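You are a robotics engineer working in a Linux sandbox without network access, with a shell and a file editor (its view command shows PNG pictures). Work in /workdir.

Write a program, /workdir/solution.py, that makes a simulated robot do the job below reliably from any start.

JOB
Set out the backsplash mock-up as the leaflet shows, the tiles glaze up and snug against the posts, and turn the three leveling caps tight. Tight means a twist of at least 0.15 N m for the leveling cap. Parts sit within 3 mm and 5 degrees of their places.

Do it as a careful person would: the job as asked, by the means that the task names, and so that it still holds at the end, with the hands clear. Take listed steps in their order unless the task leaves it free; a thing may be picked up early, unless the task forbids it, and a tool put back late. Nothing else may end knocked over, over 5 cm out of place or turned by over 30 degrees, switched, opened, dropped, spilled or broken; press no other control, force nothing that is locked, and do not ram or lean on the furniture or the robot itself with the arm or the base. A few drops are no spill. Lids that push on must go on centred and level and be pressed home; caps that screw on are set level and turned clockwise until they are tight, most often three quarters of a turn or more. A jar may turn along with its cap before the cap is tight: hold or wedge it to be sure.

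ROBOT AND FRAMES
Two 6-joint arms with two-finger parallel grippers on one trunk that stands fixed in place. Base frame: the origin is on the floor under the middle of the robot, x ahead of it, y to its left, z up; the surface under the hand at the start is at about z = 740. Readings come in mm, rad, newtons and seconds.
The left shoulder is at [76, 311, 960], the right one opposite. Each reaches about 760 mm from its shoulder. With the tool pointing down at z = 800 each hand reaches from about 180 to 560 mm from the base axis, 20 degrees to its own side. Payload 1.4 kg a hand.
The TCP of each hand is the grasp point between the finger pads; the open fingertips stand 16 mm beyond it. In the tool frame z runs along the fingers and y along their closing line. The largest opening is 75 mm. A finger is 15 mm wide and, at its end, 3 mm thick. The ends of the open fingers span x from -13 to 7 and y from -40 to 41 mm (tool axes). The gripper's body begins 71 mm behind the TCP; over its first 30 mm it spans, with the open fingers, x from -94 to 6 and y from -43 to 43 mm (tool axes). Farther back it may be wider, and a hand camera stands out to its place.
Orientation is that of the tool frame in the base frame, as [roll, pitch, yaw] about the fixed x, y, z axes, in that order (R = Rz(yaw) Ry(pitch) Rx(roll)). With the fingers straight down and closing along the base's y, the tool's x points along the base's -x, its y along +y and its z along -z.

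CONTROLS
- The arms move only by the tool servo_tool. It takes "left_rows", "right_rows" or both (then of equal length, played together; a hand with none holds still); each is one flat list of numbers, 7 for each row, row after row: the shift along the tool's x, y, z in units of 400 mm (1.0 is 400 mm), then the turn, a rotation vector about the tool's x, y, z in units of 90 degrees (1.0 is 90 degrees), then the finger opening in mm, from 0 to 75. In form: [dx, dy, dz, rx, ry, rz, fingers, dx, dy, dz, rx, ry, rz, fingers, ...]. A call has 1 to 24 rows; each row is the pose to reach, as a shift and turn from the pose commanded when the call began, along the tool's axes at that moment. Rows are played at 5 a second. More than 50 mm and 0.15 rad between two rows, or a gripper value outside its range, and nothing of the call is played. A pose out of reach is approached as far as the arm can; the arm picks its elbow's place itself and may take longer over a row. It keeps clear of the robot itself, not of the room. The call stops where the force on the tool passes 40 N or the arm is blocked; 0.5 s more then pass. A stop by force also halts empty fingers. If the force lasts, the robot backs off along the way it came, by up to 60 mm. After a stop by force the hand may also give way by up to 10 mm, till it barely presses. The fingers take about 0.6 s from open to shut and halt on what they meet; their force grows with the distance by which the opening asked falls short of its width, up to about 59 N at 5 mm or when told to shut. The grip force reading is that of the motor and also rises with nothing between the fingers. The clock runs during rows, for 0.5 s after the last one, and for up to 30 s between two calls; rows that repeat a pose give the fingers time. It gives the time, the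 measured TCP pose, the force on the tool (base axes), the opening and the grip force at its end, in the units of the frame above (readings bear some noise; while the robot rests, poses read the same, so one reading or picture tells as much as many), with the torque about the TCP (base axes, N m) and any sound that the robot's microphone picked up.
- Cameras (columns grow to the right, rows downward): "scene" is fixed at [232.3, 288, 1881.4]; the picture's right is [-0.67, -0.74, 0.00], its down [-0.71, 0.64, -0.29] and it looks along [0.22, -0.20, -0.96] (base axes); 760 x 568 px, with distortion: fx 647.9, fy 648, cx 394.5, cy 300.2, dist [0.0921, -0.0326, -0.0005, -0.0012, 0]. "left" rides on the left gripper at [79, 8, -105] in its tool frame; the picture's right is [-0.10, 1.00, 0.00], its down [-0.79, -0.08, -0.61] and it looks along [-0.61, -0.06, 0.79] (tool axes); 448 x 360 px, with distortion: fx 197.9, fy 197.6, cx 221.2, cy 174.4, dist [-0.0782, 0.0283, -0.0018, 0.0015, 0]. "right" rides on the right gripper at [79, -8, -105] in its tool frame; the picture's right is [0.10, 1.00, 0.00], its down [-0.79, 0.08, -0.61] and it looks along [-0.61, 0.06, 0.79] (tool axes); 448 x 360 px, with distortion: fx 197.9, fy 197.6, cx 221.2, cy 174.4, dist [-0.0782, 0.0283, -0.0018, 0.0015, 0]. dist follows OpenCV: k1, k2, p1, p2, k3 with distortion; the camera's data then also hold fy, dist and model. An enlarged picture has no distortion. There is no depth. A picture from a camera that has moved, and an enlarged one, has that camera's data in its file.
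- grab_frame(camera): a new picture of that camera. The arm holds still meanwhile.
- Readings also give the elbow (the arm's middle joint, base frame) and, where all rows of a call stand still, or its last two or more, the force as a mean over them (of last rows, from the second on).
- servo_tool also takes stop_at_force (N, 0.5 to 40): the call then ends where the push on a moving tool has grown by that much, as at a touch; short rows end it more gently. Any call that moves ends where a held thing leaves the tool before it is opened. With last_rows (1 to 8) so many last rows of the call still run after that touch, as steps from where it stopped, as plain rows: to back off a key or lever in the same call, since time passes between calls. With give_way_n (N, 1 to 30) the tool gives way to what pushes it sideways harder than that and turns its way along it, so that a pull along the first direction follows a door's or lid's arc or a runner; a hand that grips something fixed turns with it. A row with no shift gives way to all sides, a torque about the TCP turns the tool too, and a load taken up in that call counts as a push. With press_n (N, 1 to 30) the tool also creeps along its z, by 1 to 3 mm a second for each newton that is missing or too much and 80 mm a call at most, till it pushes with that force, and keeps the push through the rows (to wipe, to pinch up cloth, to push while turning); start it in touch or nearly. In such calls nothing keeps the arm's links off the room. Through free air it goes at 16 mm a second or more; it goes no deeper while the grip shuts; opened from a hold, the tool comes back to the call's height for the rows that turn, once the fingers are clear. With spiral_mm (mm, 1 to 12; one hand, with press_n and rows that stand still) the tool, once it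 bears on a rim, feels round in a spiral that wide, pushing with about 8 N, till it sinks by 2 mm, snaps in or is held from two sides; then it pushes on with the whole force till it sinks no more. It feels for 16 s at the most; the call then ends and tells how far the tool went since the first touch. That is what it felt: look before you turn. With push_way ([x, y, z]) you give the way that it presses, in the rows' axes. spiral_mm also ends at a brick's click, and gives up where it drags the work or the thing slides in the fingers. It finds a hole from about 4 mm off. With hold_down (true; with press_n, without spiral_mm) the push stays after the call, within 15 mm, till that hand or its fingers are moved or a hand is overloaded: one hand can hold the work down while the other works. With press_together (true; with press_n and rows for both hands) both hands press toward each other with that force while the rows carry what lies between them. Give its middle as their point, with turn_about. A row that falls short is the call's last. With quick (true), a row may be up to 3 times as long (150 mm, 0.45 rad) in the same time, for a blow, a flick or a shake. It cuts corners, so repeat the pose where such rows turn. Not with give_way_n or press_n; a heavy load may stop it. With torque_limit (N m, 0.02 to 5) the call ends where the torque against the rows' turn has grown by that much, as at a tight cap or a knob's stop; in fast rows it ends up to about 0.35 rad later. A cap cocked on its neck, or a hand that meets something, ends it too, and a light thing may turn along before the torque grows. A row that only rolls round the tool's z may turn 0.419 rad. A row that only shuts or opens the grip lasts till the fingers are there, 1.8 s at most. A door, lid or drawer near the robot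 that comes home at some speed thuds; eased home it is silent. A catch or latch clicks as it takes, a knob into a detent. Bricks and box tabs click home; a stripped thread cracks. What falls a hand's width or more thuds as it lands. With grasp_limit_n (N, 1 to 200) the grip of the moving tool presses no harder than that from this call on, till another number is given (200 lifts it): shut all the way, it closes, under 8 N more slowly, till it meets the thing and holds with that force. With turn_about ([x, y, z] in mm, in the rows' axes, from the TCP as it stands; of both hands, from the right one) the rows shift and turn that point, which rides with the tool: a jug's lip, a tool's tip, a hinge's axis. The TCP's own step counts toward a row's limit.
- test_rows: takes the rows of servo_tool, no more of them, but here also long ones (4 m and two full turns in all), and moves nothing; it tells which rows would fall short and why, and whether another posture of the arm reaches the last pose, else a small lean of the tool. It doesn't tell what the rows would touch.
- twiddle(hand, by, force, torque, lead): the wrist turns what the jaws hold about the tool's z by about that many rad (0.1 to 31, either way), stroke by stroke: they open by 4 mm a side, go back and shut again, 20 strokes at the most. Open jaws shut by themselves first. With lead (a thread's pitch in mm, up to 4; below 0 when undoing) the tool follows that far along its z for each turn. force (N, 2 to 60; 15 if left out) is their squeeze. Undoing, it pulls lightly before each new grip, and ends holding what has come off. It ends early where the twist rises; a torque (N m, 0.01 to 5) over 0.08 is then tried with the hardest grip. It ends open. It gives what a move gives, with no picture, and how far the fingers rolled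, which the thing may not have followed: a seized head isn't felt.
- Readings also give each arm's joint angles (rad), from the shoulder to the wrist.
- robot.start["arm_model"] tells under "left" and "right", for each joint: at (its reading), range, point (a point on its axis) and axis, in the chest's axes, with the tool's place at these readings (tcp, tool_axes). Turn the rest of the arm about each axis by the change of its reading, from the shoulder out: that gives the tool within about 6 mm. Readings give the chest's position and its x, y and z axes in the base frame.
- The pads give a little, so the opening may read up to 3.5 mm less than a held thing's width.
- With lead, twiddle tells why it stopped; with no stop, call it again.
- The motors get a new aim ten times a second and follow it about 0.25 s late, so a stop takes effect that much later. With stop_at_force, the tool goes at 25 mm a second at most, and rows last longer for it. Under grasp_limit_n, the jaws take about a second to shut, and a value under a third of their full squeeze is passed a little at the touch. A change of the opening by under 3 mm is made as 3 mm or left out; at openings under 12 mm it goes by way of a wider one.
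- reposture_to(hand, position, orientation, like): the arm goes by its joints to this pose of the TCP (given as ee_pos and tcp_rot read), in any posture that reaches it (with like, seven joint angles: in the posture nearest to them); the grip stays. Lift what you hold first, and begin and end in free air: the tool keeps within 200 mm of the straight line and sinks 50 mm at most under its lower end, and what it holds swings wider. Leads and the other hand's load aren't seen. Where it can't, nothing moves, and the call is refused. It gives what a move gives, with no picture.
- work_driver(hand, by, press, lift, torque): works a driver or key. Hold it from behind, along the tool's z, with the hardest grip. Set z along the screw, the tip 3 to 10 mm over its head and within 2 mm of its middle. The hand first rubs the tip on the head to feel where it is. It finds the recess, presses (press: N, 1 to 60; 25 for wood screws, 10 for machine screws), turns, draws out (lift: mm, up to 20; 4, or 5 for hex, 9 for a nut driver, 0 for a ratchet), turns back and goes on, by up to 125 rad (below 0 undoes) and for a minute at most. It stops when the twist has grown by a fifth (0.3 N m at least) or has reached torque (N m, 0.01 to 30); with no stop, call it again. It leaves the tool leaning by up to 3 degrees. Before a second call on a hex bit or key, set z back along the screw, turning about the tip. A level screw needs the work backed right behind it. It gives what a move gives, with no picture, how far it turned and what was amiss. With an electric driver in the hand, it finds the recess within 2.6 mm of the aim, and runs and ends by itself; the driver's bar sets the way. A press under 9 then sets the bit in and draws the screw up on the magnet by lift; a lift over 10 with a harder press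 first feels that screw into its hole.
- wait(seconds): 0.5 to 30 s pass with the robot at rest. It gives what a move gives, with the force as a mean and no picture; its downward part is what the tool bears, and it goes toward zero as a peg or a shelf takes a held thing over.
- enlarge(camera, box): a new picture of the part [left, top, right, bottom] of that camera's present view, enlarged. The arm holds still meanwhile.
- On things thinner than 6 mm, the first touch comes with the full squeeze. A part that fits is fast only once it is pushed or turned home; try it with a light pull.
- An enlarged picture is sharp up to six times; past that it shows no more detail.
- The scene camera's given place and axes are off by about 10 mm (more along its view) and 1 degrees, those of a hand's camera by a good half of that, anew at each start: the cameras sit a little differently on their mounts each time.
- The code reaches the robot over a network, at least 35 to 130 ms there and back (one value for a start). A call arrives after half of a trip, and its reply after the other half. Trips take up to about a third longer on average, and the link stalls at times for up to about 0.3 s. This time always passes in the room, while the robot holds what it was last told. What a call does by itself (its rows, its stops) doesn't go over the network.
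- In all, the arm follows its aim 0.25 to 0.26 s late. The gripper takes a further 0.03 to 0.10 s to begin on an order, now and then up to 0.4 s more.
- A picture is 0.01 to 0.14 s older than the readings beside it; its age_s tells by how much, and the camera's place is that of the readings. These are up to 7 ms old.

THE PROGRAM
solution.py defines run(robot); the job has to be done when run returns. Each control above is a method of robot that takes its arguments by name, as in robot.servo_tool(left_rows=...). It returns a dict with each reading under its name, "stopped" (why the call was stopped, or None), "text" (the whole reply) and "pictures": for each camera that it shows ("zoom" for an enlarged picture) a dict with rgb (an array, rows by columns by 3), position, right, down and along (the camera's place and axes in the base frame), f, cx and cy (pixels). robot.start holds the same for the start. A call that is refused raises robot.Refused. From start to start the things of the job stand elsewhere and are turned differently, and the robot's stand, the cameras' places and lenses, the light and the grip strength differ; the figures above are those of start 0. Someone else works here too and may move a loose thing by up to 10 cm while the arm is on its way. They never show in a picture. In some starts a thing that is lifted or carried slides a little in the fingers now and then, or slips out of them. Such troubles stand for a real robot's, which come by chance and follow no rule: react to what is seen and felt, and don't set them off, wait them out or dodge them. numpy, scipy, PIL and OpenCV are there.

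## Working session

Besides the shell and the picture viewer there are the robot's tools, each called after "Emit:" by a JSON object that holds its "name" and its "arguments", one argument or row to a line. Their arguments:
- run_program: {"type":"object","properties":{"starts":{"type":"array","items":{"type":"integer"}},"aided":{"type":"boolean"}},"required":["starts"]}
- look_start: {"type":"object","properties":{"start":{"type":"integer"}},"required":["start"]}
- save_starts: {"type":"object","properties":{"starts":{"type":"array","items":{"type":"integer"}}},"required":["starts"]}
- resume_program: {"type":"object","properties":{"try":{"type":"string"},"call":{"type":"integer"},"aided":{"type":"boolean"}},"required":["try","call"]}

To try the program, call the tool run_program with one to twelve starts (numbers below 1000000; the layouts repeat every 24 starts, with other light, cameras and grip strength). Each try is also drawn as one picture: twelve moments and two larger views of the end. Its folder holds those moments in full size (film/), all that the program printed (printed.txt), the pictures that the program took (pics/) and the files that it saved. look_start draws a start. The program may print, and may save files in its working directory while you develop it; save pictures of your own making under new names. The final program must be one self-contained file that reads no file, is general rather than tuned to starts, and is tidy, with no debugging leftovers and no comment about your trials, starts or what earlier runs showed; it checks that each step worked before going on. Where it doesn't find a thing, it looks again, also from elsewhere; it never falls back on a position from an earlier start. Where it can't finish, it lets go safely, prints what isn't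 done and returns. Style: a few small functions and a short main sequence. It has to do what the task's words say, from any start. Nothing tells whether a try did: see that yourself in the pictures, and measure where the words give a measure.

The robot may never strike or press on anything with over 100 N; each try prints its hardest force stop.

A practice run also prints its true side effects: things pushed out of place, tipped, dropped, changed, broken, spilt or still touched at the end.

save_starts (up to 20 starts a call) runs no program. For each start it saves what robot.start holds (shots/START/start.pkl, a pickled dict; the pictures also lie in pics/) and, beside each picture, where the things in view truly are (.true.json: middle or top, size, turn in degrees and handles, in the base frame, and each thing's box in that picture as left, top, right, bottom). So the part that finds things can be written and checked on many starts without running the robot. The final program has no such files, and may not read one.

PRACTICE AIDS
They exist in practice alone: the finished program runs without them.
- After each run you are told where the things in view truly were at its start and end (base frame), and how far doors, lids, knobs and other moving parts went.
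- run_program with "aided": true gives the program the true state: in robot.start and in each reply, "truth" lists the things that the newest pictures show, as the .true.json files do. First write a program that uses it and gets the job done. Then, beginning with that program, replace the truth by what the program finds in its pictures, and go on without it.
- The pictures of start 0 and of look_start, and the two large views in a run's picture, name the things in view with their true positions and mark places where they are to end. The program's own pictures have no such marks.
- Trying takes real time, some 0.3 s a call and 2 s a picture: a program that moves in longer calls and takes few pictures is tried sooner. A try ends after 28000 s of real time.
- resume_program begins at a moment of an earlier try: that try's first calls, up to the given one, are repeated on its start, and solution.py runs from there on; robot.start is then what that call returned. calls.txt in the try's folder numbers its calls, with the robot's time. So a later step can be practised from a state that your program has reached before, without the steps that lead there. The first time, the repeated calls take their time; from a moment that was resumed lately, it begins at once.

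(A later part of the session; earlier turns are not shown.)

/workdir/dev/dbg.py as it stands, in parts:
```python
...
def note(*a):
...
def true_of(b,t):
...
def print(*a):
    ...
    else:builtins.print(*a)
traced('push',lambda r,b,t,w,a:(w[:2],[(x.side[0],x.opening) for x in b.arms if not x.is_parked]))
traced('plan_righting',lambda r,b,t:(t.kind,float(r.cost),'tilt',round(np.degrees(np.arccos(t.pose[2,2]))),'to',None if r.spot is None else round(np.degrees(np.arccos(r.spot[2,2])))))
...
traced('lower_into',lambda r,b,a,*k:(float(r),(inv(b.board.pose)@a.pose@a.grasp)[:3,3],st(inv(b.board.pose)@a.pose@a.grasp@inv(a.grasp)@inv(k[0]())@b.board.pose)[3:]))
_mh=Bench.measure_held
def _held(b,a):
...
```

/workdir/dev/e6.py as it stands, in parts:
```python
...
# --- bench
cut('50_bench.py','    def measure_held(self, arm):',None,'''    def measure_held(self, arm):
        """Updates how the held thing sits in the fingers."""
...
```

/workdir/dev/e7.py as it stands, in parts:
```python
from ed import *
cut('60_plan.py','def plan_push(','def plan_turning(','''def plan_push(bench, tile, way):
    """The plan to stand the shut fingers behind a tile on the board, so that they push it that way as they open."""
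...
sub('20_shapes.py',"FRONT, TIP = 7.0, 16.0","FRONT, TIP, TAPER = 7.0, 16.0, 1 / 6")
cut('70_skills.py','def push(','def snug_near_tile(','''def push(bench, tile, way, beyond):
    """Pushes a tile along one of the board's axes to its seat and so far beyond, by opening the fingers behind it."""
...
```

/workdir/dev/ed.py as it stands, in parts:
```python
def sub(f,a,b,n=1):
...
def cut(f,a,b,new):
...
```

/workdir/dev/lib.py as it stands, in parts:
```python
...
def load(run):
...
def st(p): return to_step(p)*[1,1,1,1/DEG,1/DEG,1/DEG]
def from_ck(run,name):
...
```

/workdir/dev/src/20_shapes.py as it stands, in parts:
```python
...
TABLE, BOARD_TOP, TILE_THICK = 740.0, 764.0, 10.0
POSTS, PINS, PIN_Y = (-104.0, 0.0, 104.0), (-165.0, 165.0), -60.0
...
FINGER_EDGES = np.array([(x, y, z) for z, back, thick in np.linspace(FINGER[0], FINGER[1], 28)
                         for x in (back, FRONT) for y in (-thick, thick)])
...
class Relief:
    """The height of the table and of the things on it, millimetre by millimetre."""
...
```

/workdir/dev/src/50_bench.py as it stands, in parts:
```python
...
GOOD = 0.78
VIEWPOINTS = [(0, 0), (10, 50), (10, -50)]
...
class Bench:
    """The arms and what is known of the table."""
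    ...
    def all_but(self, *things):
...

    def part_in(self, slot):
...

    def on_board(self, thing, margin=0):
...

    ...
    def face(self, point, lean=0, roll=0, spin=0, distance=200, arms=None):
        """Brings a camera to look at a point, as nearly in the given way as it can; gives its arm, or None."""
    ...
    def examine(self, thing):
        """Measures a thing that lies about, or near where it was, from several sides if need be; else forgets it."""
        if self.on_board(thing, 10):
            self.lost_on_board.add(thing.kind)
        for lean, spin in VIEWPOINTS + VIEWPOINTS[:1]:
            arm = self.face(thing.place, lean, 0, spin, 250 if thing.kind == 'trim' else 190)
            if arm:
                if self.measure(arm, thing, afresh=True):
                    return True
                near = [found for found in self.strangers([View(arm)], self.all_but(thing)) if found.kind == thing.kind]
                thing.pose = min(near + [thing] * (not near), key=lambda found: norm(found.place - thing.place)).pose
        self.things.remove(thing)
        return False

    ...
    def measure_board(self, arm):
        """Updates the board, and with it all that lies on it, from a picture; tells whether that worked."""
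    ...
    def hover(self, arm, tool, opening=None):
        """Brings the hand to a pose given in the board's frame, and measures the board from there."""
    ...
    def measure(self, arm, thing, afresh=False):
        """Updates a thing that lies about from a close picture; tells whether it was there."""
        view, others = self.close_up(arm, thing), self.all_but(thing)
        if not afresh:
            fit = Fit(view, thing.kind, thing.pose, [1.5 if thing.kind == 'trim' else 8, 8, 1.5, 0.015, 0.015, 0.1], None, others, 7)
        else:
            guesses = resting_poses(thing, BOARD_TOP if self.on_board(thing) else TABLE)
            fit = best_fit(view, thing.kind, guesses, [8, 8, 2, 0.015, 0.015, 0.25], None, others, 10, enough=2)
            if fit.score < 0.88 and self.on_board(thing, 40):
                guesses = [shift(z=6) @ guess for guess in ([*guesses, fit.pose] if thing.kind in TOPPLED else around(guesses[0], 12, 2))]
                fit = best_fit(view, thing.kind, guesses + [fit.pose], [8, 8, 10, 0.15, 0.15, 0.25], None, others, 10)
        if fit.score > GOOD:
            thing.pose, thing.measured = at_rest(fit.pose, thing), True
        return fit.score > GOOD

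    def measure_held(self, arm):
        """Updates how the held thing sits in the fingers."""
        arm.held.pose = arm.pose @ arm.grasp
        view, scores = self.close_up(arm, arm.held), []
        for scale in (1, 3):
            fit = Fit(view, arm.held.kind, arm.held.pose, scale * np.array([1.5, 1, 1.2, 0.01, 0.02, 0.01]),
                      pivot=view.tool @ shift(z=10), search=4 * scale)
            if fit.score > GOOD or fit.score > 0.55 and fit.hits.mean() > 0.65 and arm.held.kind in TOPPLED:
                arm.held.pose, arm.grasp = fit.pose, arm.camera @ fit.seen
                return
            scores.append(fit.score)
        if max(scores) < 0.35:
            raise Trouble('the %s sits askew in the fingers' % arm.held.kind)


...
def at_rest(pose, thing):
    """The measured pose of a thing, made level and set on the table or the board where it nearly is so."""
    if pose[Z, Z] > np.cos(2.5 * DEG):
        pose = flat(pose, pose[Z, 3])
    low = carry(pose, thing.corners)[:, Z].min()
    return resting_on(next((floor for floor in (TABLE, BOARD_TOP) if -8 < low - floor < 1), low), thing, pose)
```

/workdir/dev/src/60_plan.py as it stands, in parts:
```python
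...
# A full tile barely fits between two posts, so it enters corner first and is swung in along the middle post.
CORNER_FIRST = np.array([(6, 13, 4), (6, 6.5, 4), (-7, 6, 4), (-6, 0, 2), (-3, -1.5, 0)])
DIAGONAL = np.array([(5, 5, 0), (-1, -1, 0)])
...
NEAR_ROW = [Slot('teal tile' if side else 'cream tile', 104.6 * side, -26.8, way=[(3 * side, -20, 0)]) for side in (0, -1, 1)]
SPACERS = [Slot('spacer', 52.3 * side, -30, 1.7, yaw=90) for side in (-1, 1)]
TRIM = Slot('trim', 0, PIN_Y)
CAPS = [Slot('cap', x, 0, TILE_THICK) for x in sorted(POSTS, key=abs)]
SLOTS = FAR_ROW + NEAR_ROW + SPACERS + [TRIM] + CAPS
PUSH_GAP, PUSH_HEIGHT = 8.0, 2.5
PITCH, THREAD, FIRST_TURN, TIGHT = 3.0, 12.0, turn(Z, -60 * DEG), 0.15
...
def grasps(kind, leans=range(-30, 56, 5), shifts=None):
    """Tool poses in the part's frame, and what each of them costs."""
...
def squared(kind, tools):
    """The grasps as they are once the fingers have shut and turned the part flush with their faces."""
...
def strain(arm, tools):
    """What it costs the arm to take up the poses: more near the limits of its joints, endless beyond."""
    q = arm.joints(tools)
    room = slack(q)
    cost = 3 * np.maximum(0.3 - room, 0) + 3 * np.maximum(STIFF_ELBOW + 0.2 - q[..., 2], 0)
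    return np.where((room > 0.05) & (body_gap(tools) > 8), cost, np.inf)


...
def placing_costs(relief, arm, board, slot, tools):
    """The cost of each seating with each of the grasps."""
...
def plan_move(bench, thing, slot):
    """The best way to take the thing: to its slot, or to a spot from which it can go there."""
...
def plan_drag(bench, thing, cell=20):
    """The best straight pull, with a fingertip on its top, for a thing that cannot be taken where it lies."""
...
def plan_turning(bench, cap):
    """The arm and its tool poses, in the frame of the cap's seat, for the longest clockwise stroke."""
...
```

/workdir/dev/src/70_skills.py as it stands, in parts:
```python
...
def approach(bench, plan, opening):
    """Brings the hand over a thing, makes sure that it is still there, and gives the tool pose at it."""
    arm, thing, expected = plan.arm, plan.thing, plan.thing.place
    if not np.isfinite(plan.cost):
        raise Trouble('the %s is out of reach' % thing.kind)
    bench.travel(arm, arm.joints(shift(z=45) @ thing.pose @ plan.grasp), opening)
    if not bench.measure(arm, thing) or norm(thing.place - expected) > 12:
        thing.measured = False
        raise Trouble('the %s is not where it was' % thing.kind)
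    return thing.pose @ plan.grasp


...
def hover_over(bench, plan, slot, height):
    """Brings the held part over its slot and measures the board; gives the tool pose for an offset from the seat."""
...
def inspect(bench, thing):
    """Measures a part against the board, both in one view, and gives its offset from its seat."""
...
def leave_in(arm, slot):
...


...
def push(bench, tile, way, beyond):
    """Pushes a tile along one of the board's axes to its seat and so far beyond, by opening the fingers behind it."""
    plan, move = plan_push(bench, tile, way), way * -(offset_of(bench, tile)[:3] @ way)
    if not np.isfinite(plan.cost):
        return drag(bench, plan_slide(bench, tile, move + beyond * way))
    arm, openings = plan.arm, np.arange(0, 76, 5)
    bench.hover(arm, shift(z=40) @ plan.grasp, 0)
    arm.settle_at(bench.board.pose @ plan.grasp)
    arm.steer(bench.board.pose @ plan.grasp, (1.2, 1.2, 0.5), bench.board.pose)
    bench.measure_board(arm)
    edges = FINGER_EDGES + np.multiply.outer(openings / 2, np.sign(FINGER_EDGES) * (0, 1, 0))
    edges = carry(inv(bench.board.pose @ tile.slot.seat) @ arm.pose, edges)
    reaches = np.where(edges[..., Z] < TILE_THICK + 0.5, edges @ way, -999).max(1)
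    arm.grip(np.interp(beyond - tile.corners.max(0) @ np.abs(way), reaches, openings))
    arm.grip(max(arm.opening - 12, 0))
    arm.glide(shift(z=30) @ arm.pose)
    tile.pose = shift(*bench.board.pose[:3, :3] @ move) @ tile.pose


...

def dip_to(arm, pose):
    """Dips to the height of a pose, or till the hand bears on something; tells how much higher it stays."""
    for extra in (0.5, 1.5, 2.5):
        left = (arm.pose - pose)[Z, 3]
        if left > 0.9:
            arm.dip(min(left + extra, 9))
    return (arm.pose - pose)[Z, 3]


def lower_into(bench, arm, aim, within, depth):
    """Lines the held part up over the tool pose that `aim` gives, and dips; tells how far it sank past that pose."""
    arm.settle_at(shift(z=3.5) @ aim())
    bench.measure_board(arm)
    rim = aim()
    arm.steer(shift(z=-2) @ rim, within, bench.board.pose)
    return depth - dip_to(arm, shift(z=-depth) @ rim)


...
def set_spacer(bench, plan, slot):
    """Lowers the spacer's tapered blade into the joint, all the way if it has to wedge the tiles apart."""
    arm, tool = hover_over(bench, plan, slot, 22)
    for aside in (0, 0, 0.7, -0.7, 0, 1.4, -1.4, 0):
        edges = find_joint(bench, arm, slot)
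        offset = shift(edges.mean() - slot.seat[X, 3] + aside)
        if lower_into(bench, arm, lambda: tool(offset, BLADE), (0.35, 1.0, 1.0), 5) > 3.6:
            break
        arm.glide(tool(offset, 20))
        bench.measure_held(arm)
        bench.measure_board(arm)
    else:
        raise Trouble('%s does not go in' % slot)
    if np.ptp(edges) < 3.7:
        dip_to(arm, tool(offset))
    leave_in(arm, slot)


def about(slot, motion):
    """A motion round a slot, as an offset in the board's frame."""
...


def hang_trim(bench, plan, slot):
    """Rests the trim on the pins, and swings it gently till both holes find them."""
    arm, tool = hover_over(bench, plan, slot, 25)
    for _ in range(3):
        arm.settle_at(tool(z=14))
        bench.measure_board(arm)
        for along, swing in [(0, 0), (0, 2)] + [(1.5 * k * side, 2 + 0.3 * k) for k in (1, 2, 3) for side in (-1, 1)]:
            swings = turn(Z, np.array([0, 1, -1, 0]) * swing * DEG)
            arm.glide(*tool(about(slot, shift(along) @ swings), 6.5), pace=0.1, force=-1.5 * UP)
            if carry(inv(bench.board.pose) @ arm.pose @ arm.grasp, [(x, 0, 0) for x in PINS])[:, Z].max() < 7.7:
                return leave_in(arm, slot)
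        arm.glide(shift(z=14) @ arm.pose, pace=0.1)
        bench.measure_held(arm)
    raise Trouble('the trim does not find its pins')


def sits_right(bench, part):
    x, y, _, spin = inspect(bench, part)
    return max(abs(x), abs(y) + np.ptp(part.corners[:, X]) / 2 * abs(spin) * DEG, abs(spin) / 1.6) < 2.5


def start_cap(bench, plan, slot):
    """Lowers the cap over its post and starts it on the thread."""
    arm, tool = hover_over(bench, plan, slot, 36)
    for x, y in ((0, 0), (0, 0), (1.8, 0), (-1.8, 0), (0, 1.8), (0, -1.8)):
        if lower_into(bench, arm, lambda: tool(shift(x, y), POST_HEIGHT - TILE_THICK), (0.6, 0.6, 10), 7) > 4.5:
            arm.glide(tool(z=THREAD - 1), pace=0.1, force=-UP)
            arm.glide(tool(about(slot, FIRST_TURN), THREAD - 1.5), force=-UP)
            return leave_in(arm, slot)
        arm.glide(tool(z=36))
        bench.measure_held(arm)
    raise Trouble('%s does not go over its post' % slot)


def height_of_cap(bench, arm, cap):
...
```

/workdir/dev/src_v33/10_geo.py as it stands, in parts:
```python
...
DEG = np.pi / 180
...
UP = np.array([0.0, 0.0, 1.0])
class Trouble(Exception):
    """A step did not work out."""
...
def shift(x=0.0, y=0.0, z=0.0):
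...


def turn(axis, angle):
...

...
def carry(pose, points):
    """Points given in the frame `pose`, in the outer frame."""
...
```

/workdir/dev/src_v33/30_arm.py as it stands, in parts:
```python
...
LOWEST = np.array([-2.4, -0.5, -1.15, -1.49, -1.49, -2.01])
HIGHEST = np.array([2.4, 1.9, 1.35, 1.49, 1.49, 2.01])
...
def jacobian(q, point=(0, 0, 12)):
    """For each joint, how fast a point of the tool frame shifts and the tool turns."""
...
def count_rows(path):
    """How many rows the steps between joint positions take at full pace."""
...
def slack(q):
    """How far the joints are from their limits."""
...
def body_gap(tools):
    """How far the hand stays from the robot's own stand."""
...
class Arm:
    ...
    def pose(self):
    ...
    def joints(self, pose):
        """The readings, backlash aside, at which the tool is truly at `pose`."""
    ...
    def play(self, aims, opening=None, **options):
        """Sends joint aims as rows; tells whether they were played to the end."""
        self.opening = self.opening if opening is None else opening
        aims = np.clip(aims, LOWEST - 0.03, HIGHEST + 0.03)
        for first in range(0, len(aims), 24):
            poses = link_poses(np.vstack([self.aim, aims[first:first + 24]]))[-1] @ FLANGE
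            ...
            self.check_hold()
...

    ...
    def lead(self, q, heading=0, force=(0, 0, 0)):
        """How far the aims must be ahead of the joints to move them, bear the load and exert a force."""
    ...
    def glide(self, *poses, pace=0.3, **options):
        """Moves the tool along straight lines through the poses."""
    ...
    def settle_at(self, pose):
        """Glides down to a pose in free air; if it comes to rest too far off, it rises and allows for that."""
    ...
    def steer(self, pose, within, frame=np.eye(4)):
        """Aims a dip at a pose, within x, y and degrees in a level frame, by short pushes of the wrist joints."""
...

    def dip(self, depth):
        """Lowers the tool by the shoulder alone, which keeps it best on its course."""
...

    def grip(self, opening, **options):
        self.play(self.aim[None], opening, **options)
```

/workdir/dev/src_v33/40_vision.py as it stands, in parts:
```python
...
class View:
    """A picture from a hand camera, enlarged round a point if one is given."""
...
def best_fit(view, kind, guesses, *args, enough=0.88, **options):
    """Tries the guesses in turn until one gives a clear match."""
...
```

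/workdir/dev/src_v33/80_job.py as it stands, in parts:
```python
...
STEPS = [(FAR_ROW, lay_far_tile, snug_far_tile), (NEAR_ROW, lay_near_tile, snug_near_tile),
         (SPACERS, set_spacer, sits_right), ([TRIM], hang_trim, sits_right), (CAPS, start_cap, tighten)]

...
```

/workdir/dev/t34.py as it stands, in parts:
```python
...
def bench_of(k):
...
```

```bash
cd /workdir/dev; cat > t36.py <<'EOF'
from lib import *
L,CK=pickle.load(open('/workdir/runs/034_start6/log.pkl','rb'));b=from_ck('034_start6',list(CK)[-1])
t=[x for x in b.things if x.kind=='trim'][0];p=plan_move(b,t,TRIM);print(p.cost,p.spot is None,p.arm.side,st(p.grasp))
for z in (0,16,45):print(p.arm.joints(shift(z=z)@t.pose@p.grasp))
EOF
python3 t36.py; python3 traj.py 034_start3 449 492 | cut -c1-190
```

```text
inf True left [ -74.5     0.     21.36   -0.   -150.     -0.  ]
[-0.32  1.57 -1.33  1.13 -0.51 -1.98]
[-0.32  1.55 -1.33  1.15 -0.51 -1.98]
[-0.32  1.5  -1.33  1.2  -0.51 -1.98]
449  860 r tcp [164.4 -28.7  60.4] z [ 0.2  -0.   -0.98] e [ 0.   0.2 -0.4 -0.   0.1 -0. ] F [-6.1 -2.  -0.5] w 0.0 q [ 0.34  1.   -0.61  0.93 -0.03 -1.52] 
   fit board 0.97 [-1.4  1.2 -0.3  0.1  0.2 -0. ] [-0.  0.  0.]
451  863 r tcp [164.7 -27.6  18.9] z [ 0.2   0.   -0.98] e [-0.  -0.3  0.3 -0.5  0.   0.1] F [-10.6  -1.2  -0. ] w 0.0 q [ 0.34  1.05 -0.54  0.82 -0.03 -1.52] 
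   fit board 0.96 [-0.1 -1.3 -0.2 -0.   0.1  0.1] [-0.  0.  0.]
453  864 r tcp [167.5 -26.7  20.6] z [ 0.21  0.   -0.98] e [ 0.  -0.3  0.6 -0.1 -0.1  0. ] F [ 0.3 -0.7 -0.2] w 16.1 q [ 0.34  1.05 -0.54  0.81 -0.03 -1.52] 
454  865 r tcp [167.5 -26.5  20.6] z [ 0.21  0.   -0.98] e [-0.1 -0.3  0.6 -0.1  0.1 -0. ] F [ 1.8 -0.1  0.4] w 4.0 q [ 0.34  1.05 -0.54  0.81 -0.03 -1.52] 
455  867 r tcp [166.7 -26.8  48.2] z [ 0.2   0.   -0.98] e [ 0.  -0.5  0.3 -0.3 -0.   0. ] F [-8.3 -0.8 -1.2] w 4.0 q [ 0.34  1.02 -0.6   0.9  -0.03 -1.52] 
   [455 t867] push [-1.  0.] [('r', np.float64(4.362221946829219))]
456  872 r tcp [118.  -23.5  67.1] z [ 0.2  -0.   -0.98] e [-0.1 -0.4  0.3 -0.5 -0.2 -0.1] F [-3.2 -0.2 -0.3] w 75.0 q [ 0.26  0.97 -0.61  0.97 -0.02  0.02] 
   fit board 0.98 [ 0.1  0.4 -0.8 -0.  -0.  -0.2] [ 0.  0. -0.]
   fit teal tile 0.66 [-0.2  0.2  0.3  0.  -0.   0.1] [104.4 -26.8   0.3]
   fit teal tile 0.93 [ 6.4  0.2  0.1 -0.   0.1  0.1] [107.  -26.8   0.1]
   [458 t872] inspect teal tile [105. -27.] [ 2.4 -0.   0.1 -0.2] true-me [ 0.2  1.3 -0.1  0.2  0. ]
459  878 r tcp [163.5 -28.3  58.3] z [ 0.2  -0.   -0.98] e [-0.  -0.3  0.2 -0.5  0.1 -0.2] F [-6.3 -1.  -0.8] w 0.0 q [ 0.34  1.01 -0.61  0.94 -0.03 -1.52] 
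   fit board 0.97 [0.2 0.6 1.2 0.1 0.1 0.1] [0. 0. 0.]
461  880 r tcp [165.7 -27.9  16.8] z [ 0.2   0.   -0.98] e [ 0.  -0.8  0.9 -0.5 -0.1  0. ] F [ 4.4  0.8 -0.8] w 0.0 q [ 0.34  1.07 -0.55  0.82 -0.03 -1.52] 
462  882 r tcp [166.2 -27.6  39.5] z [ 0.21  0.   -0.98] e [-0.  -0.1  0.3 -0.2 -0.  -0.1] F [-5.9  0.7  0.4] w 0.0 q [ 0.34  1.03 -0.57  0.87 -0.03 -1.52] 
463  884 r tcp [165.  -27.9  20.4] z [ 0.2   0.   -0.98] e [ 0.  -0.7  1.  -0.9 -0.1 -0. ] F [-6.5 -0.7 -0.5] w 0.0 q [ 0.34  1.06 -0.56  0.84 -0.03 -1.52] 
   fit board 0.96 [-0.1 -0.7 -0.1  0.  -0.1 -0. ] [ 0. -0.  0.]
465  886 r tcp [168.4 -26.6  21.3] z [ 0.21  0.   -0.98] e [-0.  -0.7  0.9 -0.  -0.  -0.1] F [ 4.4  0.2 -0.2] w 18.0 q [ 0.34  1.06 -0.56  0.82 -0.03 -1.52] 
466  887 r tcp [165.5 -27.1  17.6] z [ 0.2   0.   -0.98] e [ 0.  -0.7  0.1  0.2 -0.1 -0. ] F [ 5.   0.6 -1.1] w 6.0 q [ 0.34  1.06 -0.55  0.82 -0.03 -1.52] 
467  889 r tcp [164.  -28.3  44.8] z [ 0.19 -0.   -0.98] e [ 0.1 -0.5  0.3 -0.4  0.1 -0. ] F [-10.4  -0.1   0.3] w 6.0 q [ 0.34  1.03 -0.6   0.91 -0.03 -1.52] 
   [467 t889] push [-1.  0.] [('r', np.float64(5.613181793660612))]
468  894 r tcp [119.2 -22.9  66.3] z [ 0.21 -0.   -0.98] e [-0.2 -0.2 -0.2  0.3 -0.1 -0.2] F [-2.4 -0.2 -0.5] w 74.8 q [ 0.26  0.97 -0.61  0.96 -0.02  0.02] 
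   fit board 0.98 [-0.3  0.1 -1.1 -0.2 -0.1 -0. ] [ 0. -0.  0.]
   fit teal tile 0.66 [-0.1  0.   0.3 -0.  -0.   0. ] [104.5 -26.8   0.3]
   fit teal tile 0.92 [ 6.4  0.   0.1 -0.   0.   0.1] [107.  -26.8   0.1]
   [470 t894] inspect teal tile [105. -27.] [ 2.4 -0.   0.1 -0.1] true-me [ 0.1  1.3 -0.1  0.1  0. ]
471  900 r tcp [165.  -28.5  59.4] z [ 0.2  -0.   -0.98] e [ 0.1 -0.5  0.7 -0.7 -0.  -0.3] F [-6.4 -2.1 -2.1] w 0.0 q [ 0.34  1.01 -0.62  0.94 -0.03 -1.52] 
   fit board 0.97 [0.3 0.8 1.2 0.2 0.1 0. ] [0. 0. 0.]
473  902 r tcp [164.8 -28.6  14.9] z [ 0.2   0.   -0.98] e [ 0.1 -0.7  0.1  0.1 -0.   0. ] F [-4.7 -0.3 -0.2] w 0.0 q [ 0.34  1.06 -0.54  0.81 -0.03 -1.52] 
474  904 r tcp [167.8 -27.1  38.6] z [ 0.21  0.   -0.98] e [ 0.  -0.5  0.4  0.1 -0.1 -0.2] F [-1.5 -1.  -0.1] w 0.0 q [ 0.34  1.04 -0.58  0.87 -0.03 -1.52] 
475  906 r tcp [164.4 -27.7  20.6] z [ 0.2   0.   -0.98] e [ 0.  -0.5  0.2 -0.4 -0.  -0.1] F [-6.7 -0.6 -0.4] w 0.0 q [ 0.34  1.06 -0.55  0.83 -0.03 -1.52] 
476  907 r tcp [165.2 -27.7  21.5] z [ 0.2  -0.   -0.98] e [ 0.  -0.5  0.4 -0.3  0.   0.1] F [ 1.8  0.8 -0.6] w 0.0 q [ 0.34  1.06 -0.56  0.84 -0.03 -1.52] 
   fit board 0.96 [-0.  -0.2 -0.1  0.  -0.  -0. ] [0. 0. 0.]
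478  909 r tcp [167.1 -27.8  22.2] z [ 0.2  -0.   -0.98] e [ 0.1 -0.5  0.5 -0.1 -0.   0.1] F [-0.  -0.4  0.5] w 18.0 q [ 0.34  1.06 -0.56  0.83 -0.03 -1.52] 
479  910 r tcp [166.6 -27.7  22.1] z [ 0.2  -0.   -0.98] e [ 0.  -0.5  0.5 -0.2  0.1  0.1] F [-3.5 -0.5 -1.1] w 6.0 q [ 0.34  1.06 -0.56  0.83 -0.03 -1.52] 
480  912 r tcp [166.5 -28.   49.7] z [ 0.2  -0.   -0.98] e [ 0.  -0.5  0.4 -0.2 -0.   0. ] F [4.1 0.  0.5] w 6.0 q [ 0.34  1.03 -0.62  0.93 -0.03 -1.52] 
   [480 t912] push [-1.  0.] [('r', np.float64(6.284319276437394))]
481  917 r tcp [118.6 -23.4  66.5] z [ 0.2  -0.   -0.98] e [-0.1 -0.3 -0.  -0.  -0.2  0.2] F [-2.4  0.3 -0.7] w 75.0 q [ 0.26  0.97 -0.61  0.97 -0.01  0.01] 
   fit board 0.98 [-0.2 -0.8 -1.2 -0.1 -0.  -0.1] [0. 0. 0.]
   fit teal tile 0.67 [-0.3  0.   0.3 -0.  -0.  -0. ] [104.3 -26.8   0.3]
   fit teal tile 0.93 [ 6.1 -0.   0.2 -0.   0.1 -0. ] [106.7 -26.9   0.2]
   [483 t917] inspect teal tile [105. -27.] [ 2.1 -0.1  0.2 -0.1] true-me [ 0.4  1.3 -0.2  0.1  0. ]
484  922 r tcp [164.9 -27.9  57.8] z [ 0.2  -0.   -0.98] e [-0.  -0.6  0.6 -0.4  0.  -0.3] F [-3.4 -0.3  0.2] w 0.0 q [ 0.34  1.01 -0.61  0.93 -0.03 -1.52] 
   fit board 0.97 [0.1 0.6 1.1 0.1 0.1 0. ] [0. 0. 0.]
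486  925 r tcp [164.2 -27.6  18.4] z [ 0.2   0.   -0.98] e [-0.  -0.3  0.1 -0.3  0.  -0.1] F [-9.6 -0.3  0.8] w 0.0 q [ 0.34  1.05 -0.54  0.82 -0.03 -1.52] 
487  927 r tcp [167.1 -27.9  38.2] z [ 0.2  -0.   -0.98] e [-0.1 -0.4  0.7 -0.5  0.1  0. ] F [3.3 0.5 1.2] w 0.0 q [ 0.34  1.04 -0.58  0.88 -0.03 -1.52] 
488  929 r tcp [165.1 -28.   18.5] z [ 0.2   0.   -0.98] e [-0.  -0.6  0.5 -0.6  0.  -0. ] F [-5.5 -0.7  0.3] w 0.0 q [ 0.34  1.06 -0.55  0.83 -0.03 -1.52] 
   fit board 0.97 [ 0.1 -0.6 -0.2 -0.1 -0.   0. ] [0. 0. 0.]
490  930 r tcp [166.6 -27.7  19.5] z [ 0.2   0.   -0.98] e [ 0.  -0.5  0.6 -0.3 -0.1  0. ] F [-0.2 -0.7 -0.7] w 16.1 q [ 0.34  1.06 -0.56  0.82 -0.02 -1.52] 
491  931 r tcp [166.7 -27.6  19.5] z [ 0.2   0.   -0.98] e [-0.  -0.6  0.6 -0.3  0.  -0. ] F [-1.8 -1.  -0.8] w 4.0 q [ 0.34  1.06 -0.56  0.82 -0.03 -1.52] 
492  934 r tcp [166.8 -27.4  47.2] z [ 0.2   0.   -0.98] e [-0.  -0.5  0.3 -0.  -0.   0. ] F [-5.6 -0.7 -0. ] w 4.0 q [ 0.34  1.03 -0.61  0.91 -0.03 -1.52] 
   [492 t934] push [-1.  0.] [('r', np.float64(4.124422078076623))]
```

```bash
cd /workdir/dev; cat > e8.py <<'EOF'
from ed import *
# arm
sub('30_arm.py','''        aims = np.clip(aims, LOWEST - 0.03, HIGHEST + 0.03)
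''','''        aims = np.vstack([self.aim, np.clip(aims, LOWEST - 0.03, HIGHEST + 0.03)])
        aims = np.vstack([np.linspace(start, end, int(rows / 1.5) + 2)[1:] for start, end, rows in zip(aims, aims[1:], count_rows(aims))])
''')
cut('30_arm.py','    def dip(self, depth):','    def grip(','''    def dip(self, height):
        """Lowers the tool to a height, or till it bears on something, by the shoulder alone, which keeps it best on its course."""
        shoulder = np.eye(6)[1]
        start = self.aim + shoulder * (self.q + self.lead(self.q, 1) - self.aim)
        for share in (0.6, 1, 1.4):
            depth = share * (self.pose[Z, 3] - height)
            if depth > 0.7 * share:
                end = start + shoulder * depth / -jacobian(self.q)[1, Z]
                self.play(np.vstack([np.linspace(start, end, int(depth / 2) + 2), end]))
                start = self.aim
        self.play(np.array([self.aim + shoulder * (self.q + self.lead(self.q) - self.aim)]))

''')
# bench
sub('50_bench.py','''                if self.measure(arm, thing, afresh=True):
                    return True
''','''                if self.measure(arm, thing, afresh=True) and (thing.kind != 'trim' or self.measure_ends(thing)):
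                    return True
''')
sub('50_bench.py',"[1.5 if thing.kind == 'trim' else 8, 8, 1.5,","[0.3 if thing.kind == 'trim' else 8, 8, 1.5,")
sub('50_bench.py','''    def measure_held(self, arm):''','''    def measure_ends(self, trim):
        """Updates the trim from close pictures of its ends, which alone show where it lies lengthwise; tells whether that worked."""
        aboard, seen = self.on_board(trim), 0
        ends = sorted(shift(PINS), key=lambda end: min(norm((trim.pose @ end - arm.base)[:2, 3]) for arm in self.arms))
        for end in ends[:1 + aboard]:
            for lean, spin in VIEWPOINTS:
                arm = self.face((trim.pose @ end)[:3, 3], lean + 12, 0, spin, 170)
                if arm and (not aboard or self.measure_board(arm)):
                    fit = best_fit(View(arm, (trim.pose @ end)[:3, 3], 3), 'trim', trim.pose @ shift((0, 9, -9, 18, -18)),
                                   [6, 2, 1, 0.01, 0.03 if aboard else 0.003, 0.03], trim.pose @ inv(end), self.all_but(trim))
                    if fit.score > GOOD:
                        trim.pose, seen = fit.pose, seen + 1
                        break
        return seen > aboard

    def measure_held(self, arm):''')
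sub('50_bench.py',"    if pose[Z, Z] > np.cos(2.5 * DEG):","    if pose[Z, Z] > np.cos(min(2.5 * DEG, 2.5 / thing.corners[:, X].max())):")
# plan
sub('60_plan.py',"CORNER_FIRST = np.array([(6, 13, 4), (6, 6.5, 4), (-7, 6, 4), (-6, 0, 2), (-3, -1.5, 0)])","CORNER_FIRST = np.array([(6, 13, 4), (6, 6.5, 4), (-10, 6, 4), (-10, 0, 2), (-6, -1.5, 0)])")
sub('60_plan.py',"    return np.where((room > 0.05) & (body_gap(tools) > 8), cost, np.inf)","    return np.where((room > 0.05) & (body_gap(tools) > 8) & (slack(arm.joints(shift(z=HOVER) @ tools)) > 0.02), cost, np.inf)")
sub('60_plan.py',"PUSH_GAP, PUSH_HEIGHT = 8.0, 2.5","HOVER, PUSH_GAP, PUSH_HEIGHT = 45.0, 8.0, 2.5")
# skills
sub('70_skills.py',"arm.joints(shift(z=45) @ thing.pose","arm.joints(shift(z=HOVER) @ thing.pose")
sub('70_skills.py',"bench.hover(arm, shift(z=40) @ plan.grasp, 0)","bench.hover(arm, shift(z=HOVER) @ plan.grasp, 0)")
cut('70_skills.py','    edges = FINGER_EDGES + np.multiply','    arm.grip(max(arm.opening - 12','''    for extra in (beyond, 0, 0, 0):
        edges = carry(inv(bench.board.pose @ tile.slot.seat) @ arm.pose, fingers)
        reaches = np.where(edges[..., Z] < TILE_THICK + 0.5, edges @ way, -999).max(1)
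        opening = np.interp(extra - tile.corners.max(0) @ np.abs(way), reaches, openings)
        if opening > arm.opening + 2:
            arm.grip(min(max(opening, arm.opening + 3), 75))
''')
sub('70_skills.py','''    arm, openings = plan.arm, np.arange(0, 76, 5)
''','''    arm, openings = plan.arm, np.arange(0, 76, 5)
    fingers = FINGER_EDGES + np.multiply.outer(openings / 2, np.sign(FINGER_EDGES) * (0, 1, 0))
''')
cut('70_skills.py','def dip_to(','def lower_into(','')
sub('70_skills.py','''    arm.steer(shift(z=-2) @ rim, within, bench.board.pose)
    return depth - dip_to(arm, shift(z=-depth) @ rim)
''','''    arm.steer(shift(z=-depth / 4) @ rim, within, bench.board.pose)
    arm.dip(rim[Z, 3] - depth)
    return (rim - arm.pose)[Z, 3]
''')
sub('70_skills.py',"(0.35, 1.0, 1.0), 5) > 3.6:","(0.35, 1.0, 1.0), 4) > 2.4:")
sub('70_skills.py','''        dip_to(arm, tool(offset))
    leave_in(arm, slot)
''','''        arm.glide(tool(offset), pace=0.08, force=-UP)
    leave_in(arm, slot)


def snug_spacer(bench, spacer):
    """Closes the joint if the spacer has pushed the outer tile away; tells whether the spacer sits right."""
    side = np.sign(spacer.slot.seat[X, 3])
    tile = bench.part_in(max(NEAR_ROW, key=lambda slot: side * slot.seat[X, 3]))
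    for _ in range(3):
        if side * inspect(bench, tile)[X] < 1.3:
            break
        push(bench, tile, np.array([-side, 0, 0]), 0)
    x, y, _, spin = inspect(bench, spacer)
    return max(abs(x), abs(y), abs(spin) / 1.7) < 2.5
''')
cut('70_skills.py','def hang_trim(','def start_cap(','''def hang_trim(bench, plan, slot):
    """Rests the trim on the pins, swings it gently till it sinks, and lays it against the tiles."""
    arm, tool = hover_over(bench, plan, slot, 25)
    for aside in (-1, -2.5, 0):
        arm.settle_at(tool(shift(y=aside), 14))
        bench.measure_board(arm)
        for along, swing in [(0, 0), (0, 1.5)] + [(1.8 * k * side, 1.5) for k in (1, 2, 3) for side in (-1, 1)]:
            swings = turn(Z, np.array([0, 1, -1, 0]) * swing * DEG)
            arm.glide(*tool(about(slot, shift(along, aside) @ swings), 6), pace=0.1, force=-1.5 * UP)
            if (inv(bench.board.pose) @ arm.pose @ arm.grasp)[Z, 3] < 7.5:
                arm.glide(tool(shift(along), 6), pace=0.1, force=1.5 * (bench.board.pose[:3, Y] - UP))
                return leave_in(arm, slot)
        arm.glide(shift(z=14) @ arm.pose, pace=0.1)
        bench.measure_held(arm)
    raise Trouble('the trim does not find its pins')


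def snug_trim(bench, trim):
    """Nudges the trim towards the tiles while only one of its holes is on a pin; tells whether both are."""
    pins = shift(PINS)[:, :3, 3]
    for leeway in (2.2, 2.7, 3.2):
        if not bench.measure_ends(trim):
            trim.slot, trim.measured = None, False
            raise Trouble('the trim is not to be seen in its place')
        misses = carry(inv(bench.board.pose @ TRIM.seat) @ trim.pose, pins) - pins
        seated = norm(misses * (1, 1, 0.4), axis=1) < leeway
        if seated.all():
            return True
        if seated.any() and misses[:, Y].sum() < 1:
            push(bench, trim, np.array([0, 1, 0]), 3)
    return False


''')
sub('80_job.py',"(SPACERS, set_spacer, sits_right), ([TRIM], hang_trim, sits_right)","(SPACERS, set_spacer, snug_spacer), ([TRIM], hang_trim, snug_trim)")
sub('dbg.py',"(x.side[0],x.opening)","(x.side[0],round(x.opening+12))")
sub('dbg.py',"_mh=Bench.measure_held","""_me=Bench.measure_ends
def _ends(b,t):
    was=t.pose;r=_me(b,t);pins=shift(PINS)[:,:3,3]
    note('ends',r,*((carry(inv(b.board.pose@TRIM.seat)@t.pose,pins)-pins) if b.on_board(t) else [st(inv(was)@t.pose)]),'true-me',true_of(b,t));return r
Bench.measure_ends=_ends
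_mh=Bench.measure_held""")
EOF
python3 e8.py; python3 t34.py; cat > t37.py <<'EOF'
from t34 import *
# plan costs for all parts of all layouts
for k in range(12):
    b=bench_of(k);out=[];t0=time.time()
    for s in SLOTS:
        ts=[t for t in b.things if t.kind==s.kind and not t.slot]
        if not ts:out.append(s.kind[:2]+' none');continue
        p=min((plan_move(b,t,s) for t in ts),key=lambda p:p.cost)
        if not np.isfinite(p.cost):p=min((plan_drag(b,t) for t in ts),key=lambda p:p.cost);tag='D'
        else:tag='s'*(p.spot is not None)
        t=p.thing;t.slot=s;t.pose=b.board.pose@s.seat
        pl=min(placing_costs(Relief(b.all_but(t)),a,b.board,s,squared(s.kind,grasps(s.kind)[0])).min() for a in b.arms)
        out.append('%s %s%.1f'%(s.kind[:2],tag,p.cost)+('' if pl<1 else '(P%.1f)'%pl)+('/%.1f'%plan_turning(b,t).cost if s in CAPS else ''))
    print(k,' '.join(out),'%.0fs'%(time.time()-t0))
EOF
python3 t37.py
```

```text
0 [477.  31.] -95 y 0.0l x 0.0l x 0.9r y 0.0l x 0.0l y 0.5r x 0.5r
1 [466. -37.] -90 y 0.3l x 0.4l x 0.5r y 0.0l x 0.0l y 0.5r x 0.5r
2 [ 468. -120.] -90 y 0.5r x 0.5r x 0.5r y 0.0l x 0.1l y 0.5r x 0.5r
3 [ 425. -186.] 16 y 0.5r x 0.5r x 0.5r y 0.5r x 0.5r y 1.5r x 2.4r
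4 [ 489. -131.] -94 y 0.5r x 0.9r x 0.5r y 0.5l x 0.9l y 0.5r x 0.5r
5 [474. -83.] -88 y 0.5r x 1.1r x 0.5r y 0.0l x 0.0l y 0.5r x 0.5r
6 [460.  73.] -89 y 0.0l x 0.0l x 0.5l y 0.0l x 0.0l y 0.2l x 0.5r
7 [486. -82.] -86 y 0.5r x 1.3r x 0.5r y 0.0l x 0.0l y 0.5r x 0.5r
8 [468.  80.] -90 y 0.0l x 0.0l x 0.6l y 0.0l x 0.0l y 0.1l x 0.5r
9 [538.  36.] -91 y 0.3l x 1.0l x 2.2r y 0.0l x 0.4l y 0.5r x 1.2r
10 [490.  67.] -86 y 0.0l x 0.0l x 1.3l y 0.0l x 0.0l y 0.5r x 0.8r
11 [488. -70.] -97 y 0.5r x 1.3l x 0.5r y 0.0l x 0.4l y 0.5r x 0.5r
0 te 0.5 te 0.9 ha s2.0 ha s3.1 cr 0.5 te 0.4 te 1.8 sp 1.5 sp 1.8 tr 0.0 ca 0.3/1.3 ca 0.8/0.8 ca 0.1/1.3 16s
1 te 0.4 te 1.6 ha 2.0 ha 0.3 cr 0.8 te 0.9 te D2.6 sp 1.5 sp 1.8 tr 0.0 ca 0.2/1.4 ca 0.4/0.9 ca 0.0/1.1 18s
2 te 0.2 te s2.0 ha 0.6 ha 0.8 cr 0.8 te 0.8 te 2.3 sp 0.1 sp D5.1 tr 2.1 ca 0.0/1.2 ca 0.2/1.5 ca 0.0/1.1 18s
3 te 0.0 te s2.0 ha 2.8(P1.7) ha D7.6 cr 1.7 te D1.9 te D3.8 sp 0.0 sp 0.0 tr D5.4 ca 0.0/1.1 ca 0.0/1.1 ca 0.2/1.4 20s
4 te 0.3 te 0.6 ha 1.0 ha 0.3 cr 0.8 te 0.7 te 2.5 sp 0.0 sp 0.7 tr D4.7 ca 0.0/1.2 ca 0.2/1.8 ca 0.0/1.1 15s
5 te 0.6 te 0.9 ha 1.2 ha s2.5 cr 0.8 te 0.6 te D1.9 sp 0.0 sp 0.0 tr 3.1 ca 0.1/1.3 ca 0.3/1.3 ca 0.0/1.1 14s
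6 te 0.0 te 0.3 ha s2.1 ha 0.3 cr 0.4 te 0.7 te 0.9 sp 0.2 sp 1.5 tr D4.3 ca 0.0/0.9 ca 0.1/0.8 ca 0.2/1.4 15s
7 te 0.7 te 0.6 ha 1.6 ha D5.4 cr 0.8 te 2.0 te D2.4 sp 1.4 sp 1.7 tr 2.4 ca 0.1/1.3 ca 0.3/1.4 ca 0.0/1.2 18s
8 te 0.0 te 0.4 ha s2.0 ha s3.3 cr 0.4 te 0.4 te 1.4 sp 0.0 sp 0.2 tr 1.8 ca 0.1/0.9 ca 0.5/0.8 ca 0.2/1.6 17s
9 te 2.1(P1.4) te s4.3(P1.4) ha s3.2 ha 0.9 cr 0.8 te 1.9 te D2.3 sp 0.3 sp 0.3 tr D6.7 ca 0.4/1.8 ca 0.7/1.4 ca 0.3/2.0 15s
10 te 0.2 te 0.5 ha s2.2 ha 0.6 cr 0.4 te 0.6 te 1.2 sp 0.3 sp 0.9 tr 3.0 ca 0.2/1.2 ca 0.5/0.8 ca 0.2/1.8 13s
11 te 1.9 te s2.2 ha 2.1 ha D4.3 cr 0.8 te 0.6 te 1.6 sp 0.5 sp 1.6 tr D5.2 ca 0.2/1.4 ca 0.4/1.5 ca 0.0/1.1 14s
```

```bash
cd /workdir/dev; ls; wc -l src/*; cat build.py
```

```text
build.py
cal009.pkl
cal_006_start0.pkl
cal_006_start25.pkl
dbg.py
e1.py
e2.py
e3.py
e4.py
e5.py
e6.py
e7.py
e8.py
ed.py
full.py
jt.py
kin0.py
lib.py
log.py
m1.py
m10.py
m2.py
m3.py
m4.py
m5.py
m6.py
m7.py
m8.py
m9.py
mont.py
nocap.py
notes.py
nt.sh
ov.py
p1.py
p10.py
p11.py
p12.py
p2.py
p3.py
p4.py
p5.py
p6.py
p7.py
p8.py
p9.py
res.py
src
src_v17
src_v20
src_v30
src_v32
src_v33
t1.py
t10.py
t11.py
t12.py
t13.py
t14.py
t15.py
t16.py
t17.py
t18.py
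t19.py
t2.py
t20.py
t21.py
t22.py
t23.py
t24.py
t25.py
t26.py
t27.py
t28.py
t29.py
t3.py
t30.py
t31.py
t32.py
t33.py
t34.py
t35.py
t36.py
t37.py
t4.py
t5.py
t6.py
t7.py
t8.py
t9.py
tl.py
traj.py
util.py
v0.py
   81 src/10_geo.py
  134 src/20_shapes.py
  246 src/30_arm.py
  202 src/40_vision.py
   83 src/42_map.py
   36 src/44_calib.py
  282 src/50_bench.py
  275 src/60_plan.py
  359 src/70_skills.py
   58 src/80_job.py
 1756 total
import sys,glob,pickle,base64,zlib
src=''.join(open(f).read() for f in sorted(glob.glob('/workdir/dev/src/*.py')))
for f in sys.argv[1:]:
    if f.startswith('ck='):
        CKS={}
        for x in f[3:].split(','):
            r,n=x.split(':');ck=pickle.load(open(f'/workdir/runs/{r}/log.pkl','rb'))[1][n];print('resume',r,'at call',ck[0]);CKS[x]=ck
        src+='\n\nCKS=pickle.loads(zlib.decompress(base64.b64decode(%r)))\n'%base64.b64encode(zlib.compress(pickle.dumps(CKS)))
    else: src+='\n\n'+open('/workdir/dev/'+f).read()
open('/workdir/solution.py','w').write(src.rstrip()+'\n')
```

```bash
cd /workdir/dev; cat src/80_job.py
```

```text
# ---------------------------------------------------------------- the job

def set_aside(bench):
    """Puts down what the hands hold."""
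    for arm in bench.arms:
        if arm.held:
            relief = Relief(bench.all_but(arm.held))
            spots = np.vstack(free_spots(relief, bench.top, arm.held)[:, None] @ symmetries(arm.held.kind))
            cost = effort(relief, arm, shift(z=5) @ spots @ inv(arm.grasp), GRIPS[arm.held.kind].wide)
            put_down(bench, arm, spots[np.argmin(cost + norm(spots[:, :2, 3] - arm.pose[:2, 3], axis=1) / 300)])


def fill(bench, slot, place, secure):
    """Brings a part to the slot and secures it there; takes it again until it sits right."""
    for _ in range(8):
        try:
            set_aside(bench)
            if not bench.part_in(slot):
                place(bench, fetch(bench, slot), slot)
            part = bench.part_in(slot)
            if secure(bench, part):
                return
            part.slot = None
        except Trouble as trouble:
            print('Trying again:', trouble)
    raise Trouble('%s is not in place' % slot)


def in_order(bench, slots):
    """The slots of a step; of the joints, that nearer to the loose spacers comes first."""
    spacers = [thing.place for thing in bench.things if thing.kind == 'spacer']
    if slots is SPACERS and spacers:
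        return sorted(slots, key=lambda slot: norm((bench.board.pose @ slot.seat)[:3, 3] - np.mean(spacers, 0)))
    return slots


STEPS = [(FAR_ROW, lay_far_tile, snug_far_tile), (NEAR_ROW, lay_near_tile, snug_near_tile),
         (SPACERS, set_spacer, snug_spacer), ([TRIM], hang_trim, snug_trim), (CAPS, start_cap, tighten)]


def run(robot):
    bench = Bench(robot)
    try:
        bench.take_stock()
        for slots, place, secure in STEPS:
            for slot in in_order(bench, slots):
                fill(bench, slot, place, secure)
                bench.done.append(slot)
    except (Trouble, robot.Refused) as trouble:
        print('Stopped: %s.  Not done: %s.' % (trouble, '; '.join(str(slot) for slot in SLOTS if slot not in bench.done)))
    try:
        set_aside(bench)
        for arm in bench.arms:
            bench.travel(arm, arm.parked)
    except (Trouble, robot.Refused) as trouble:
        print('The arms are not parked: %s.' % trouble)
```

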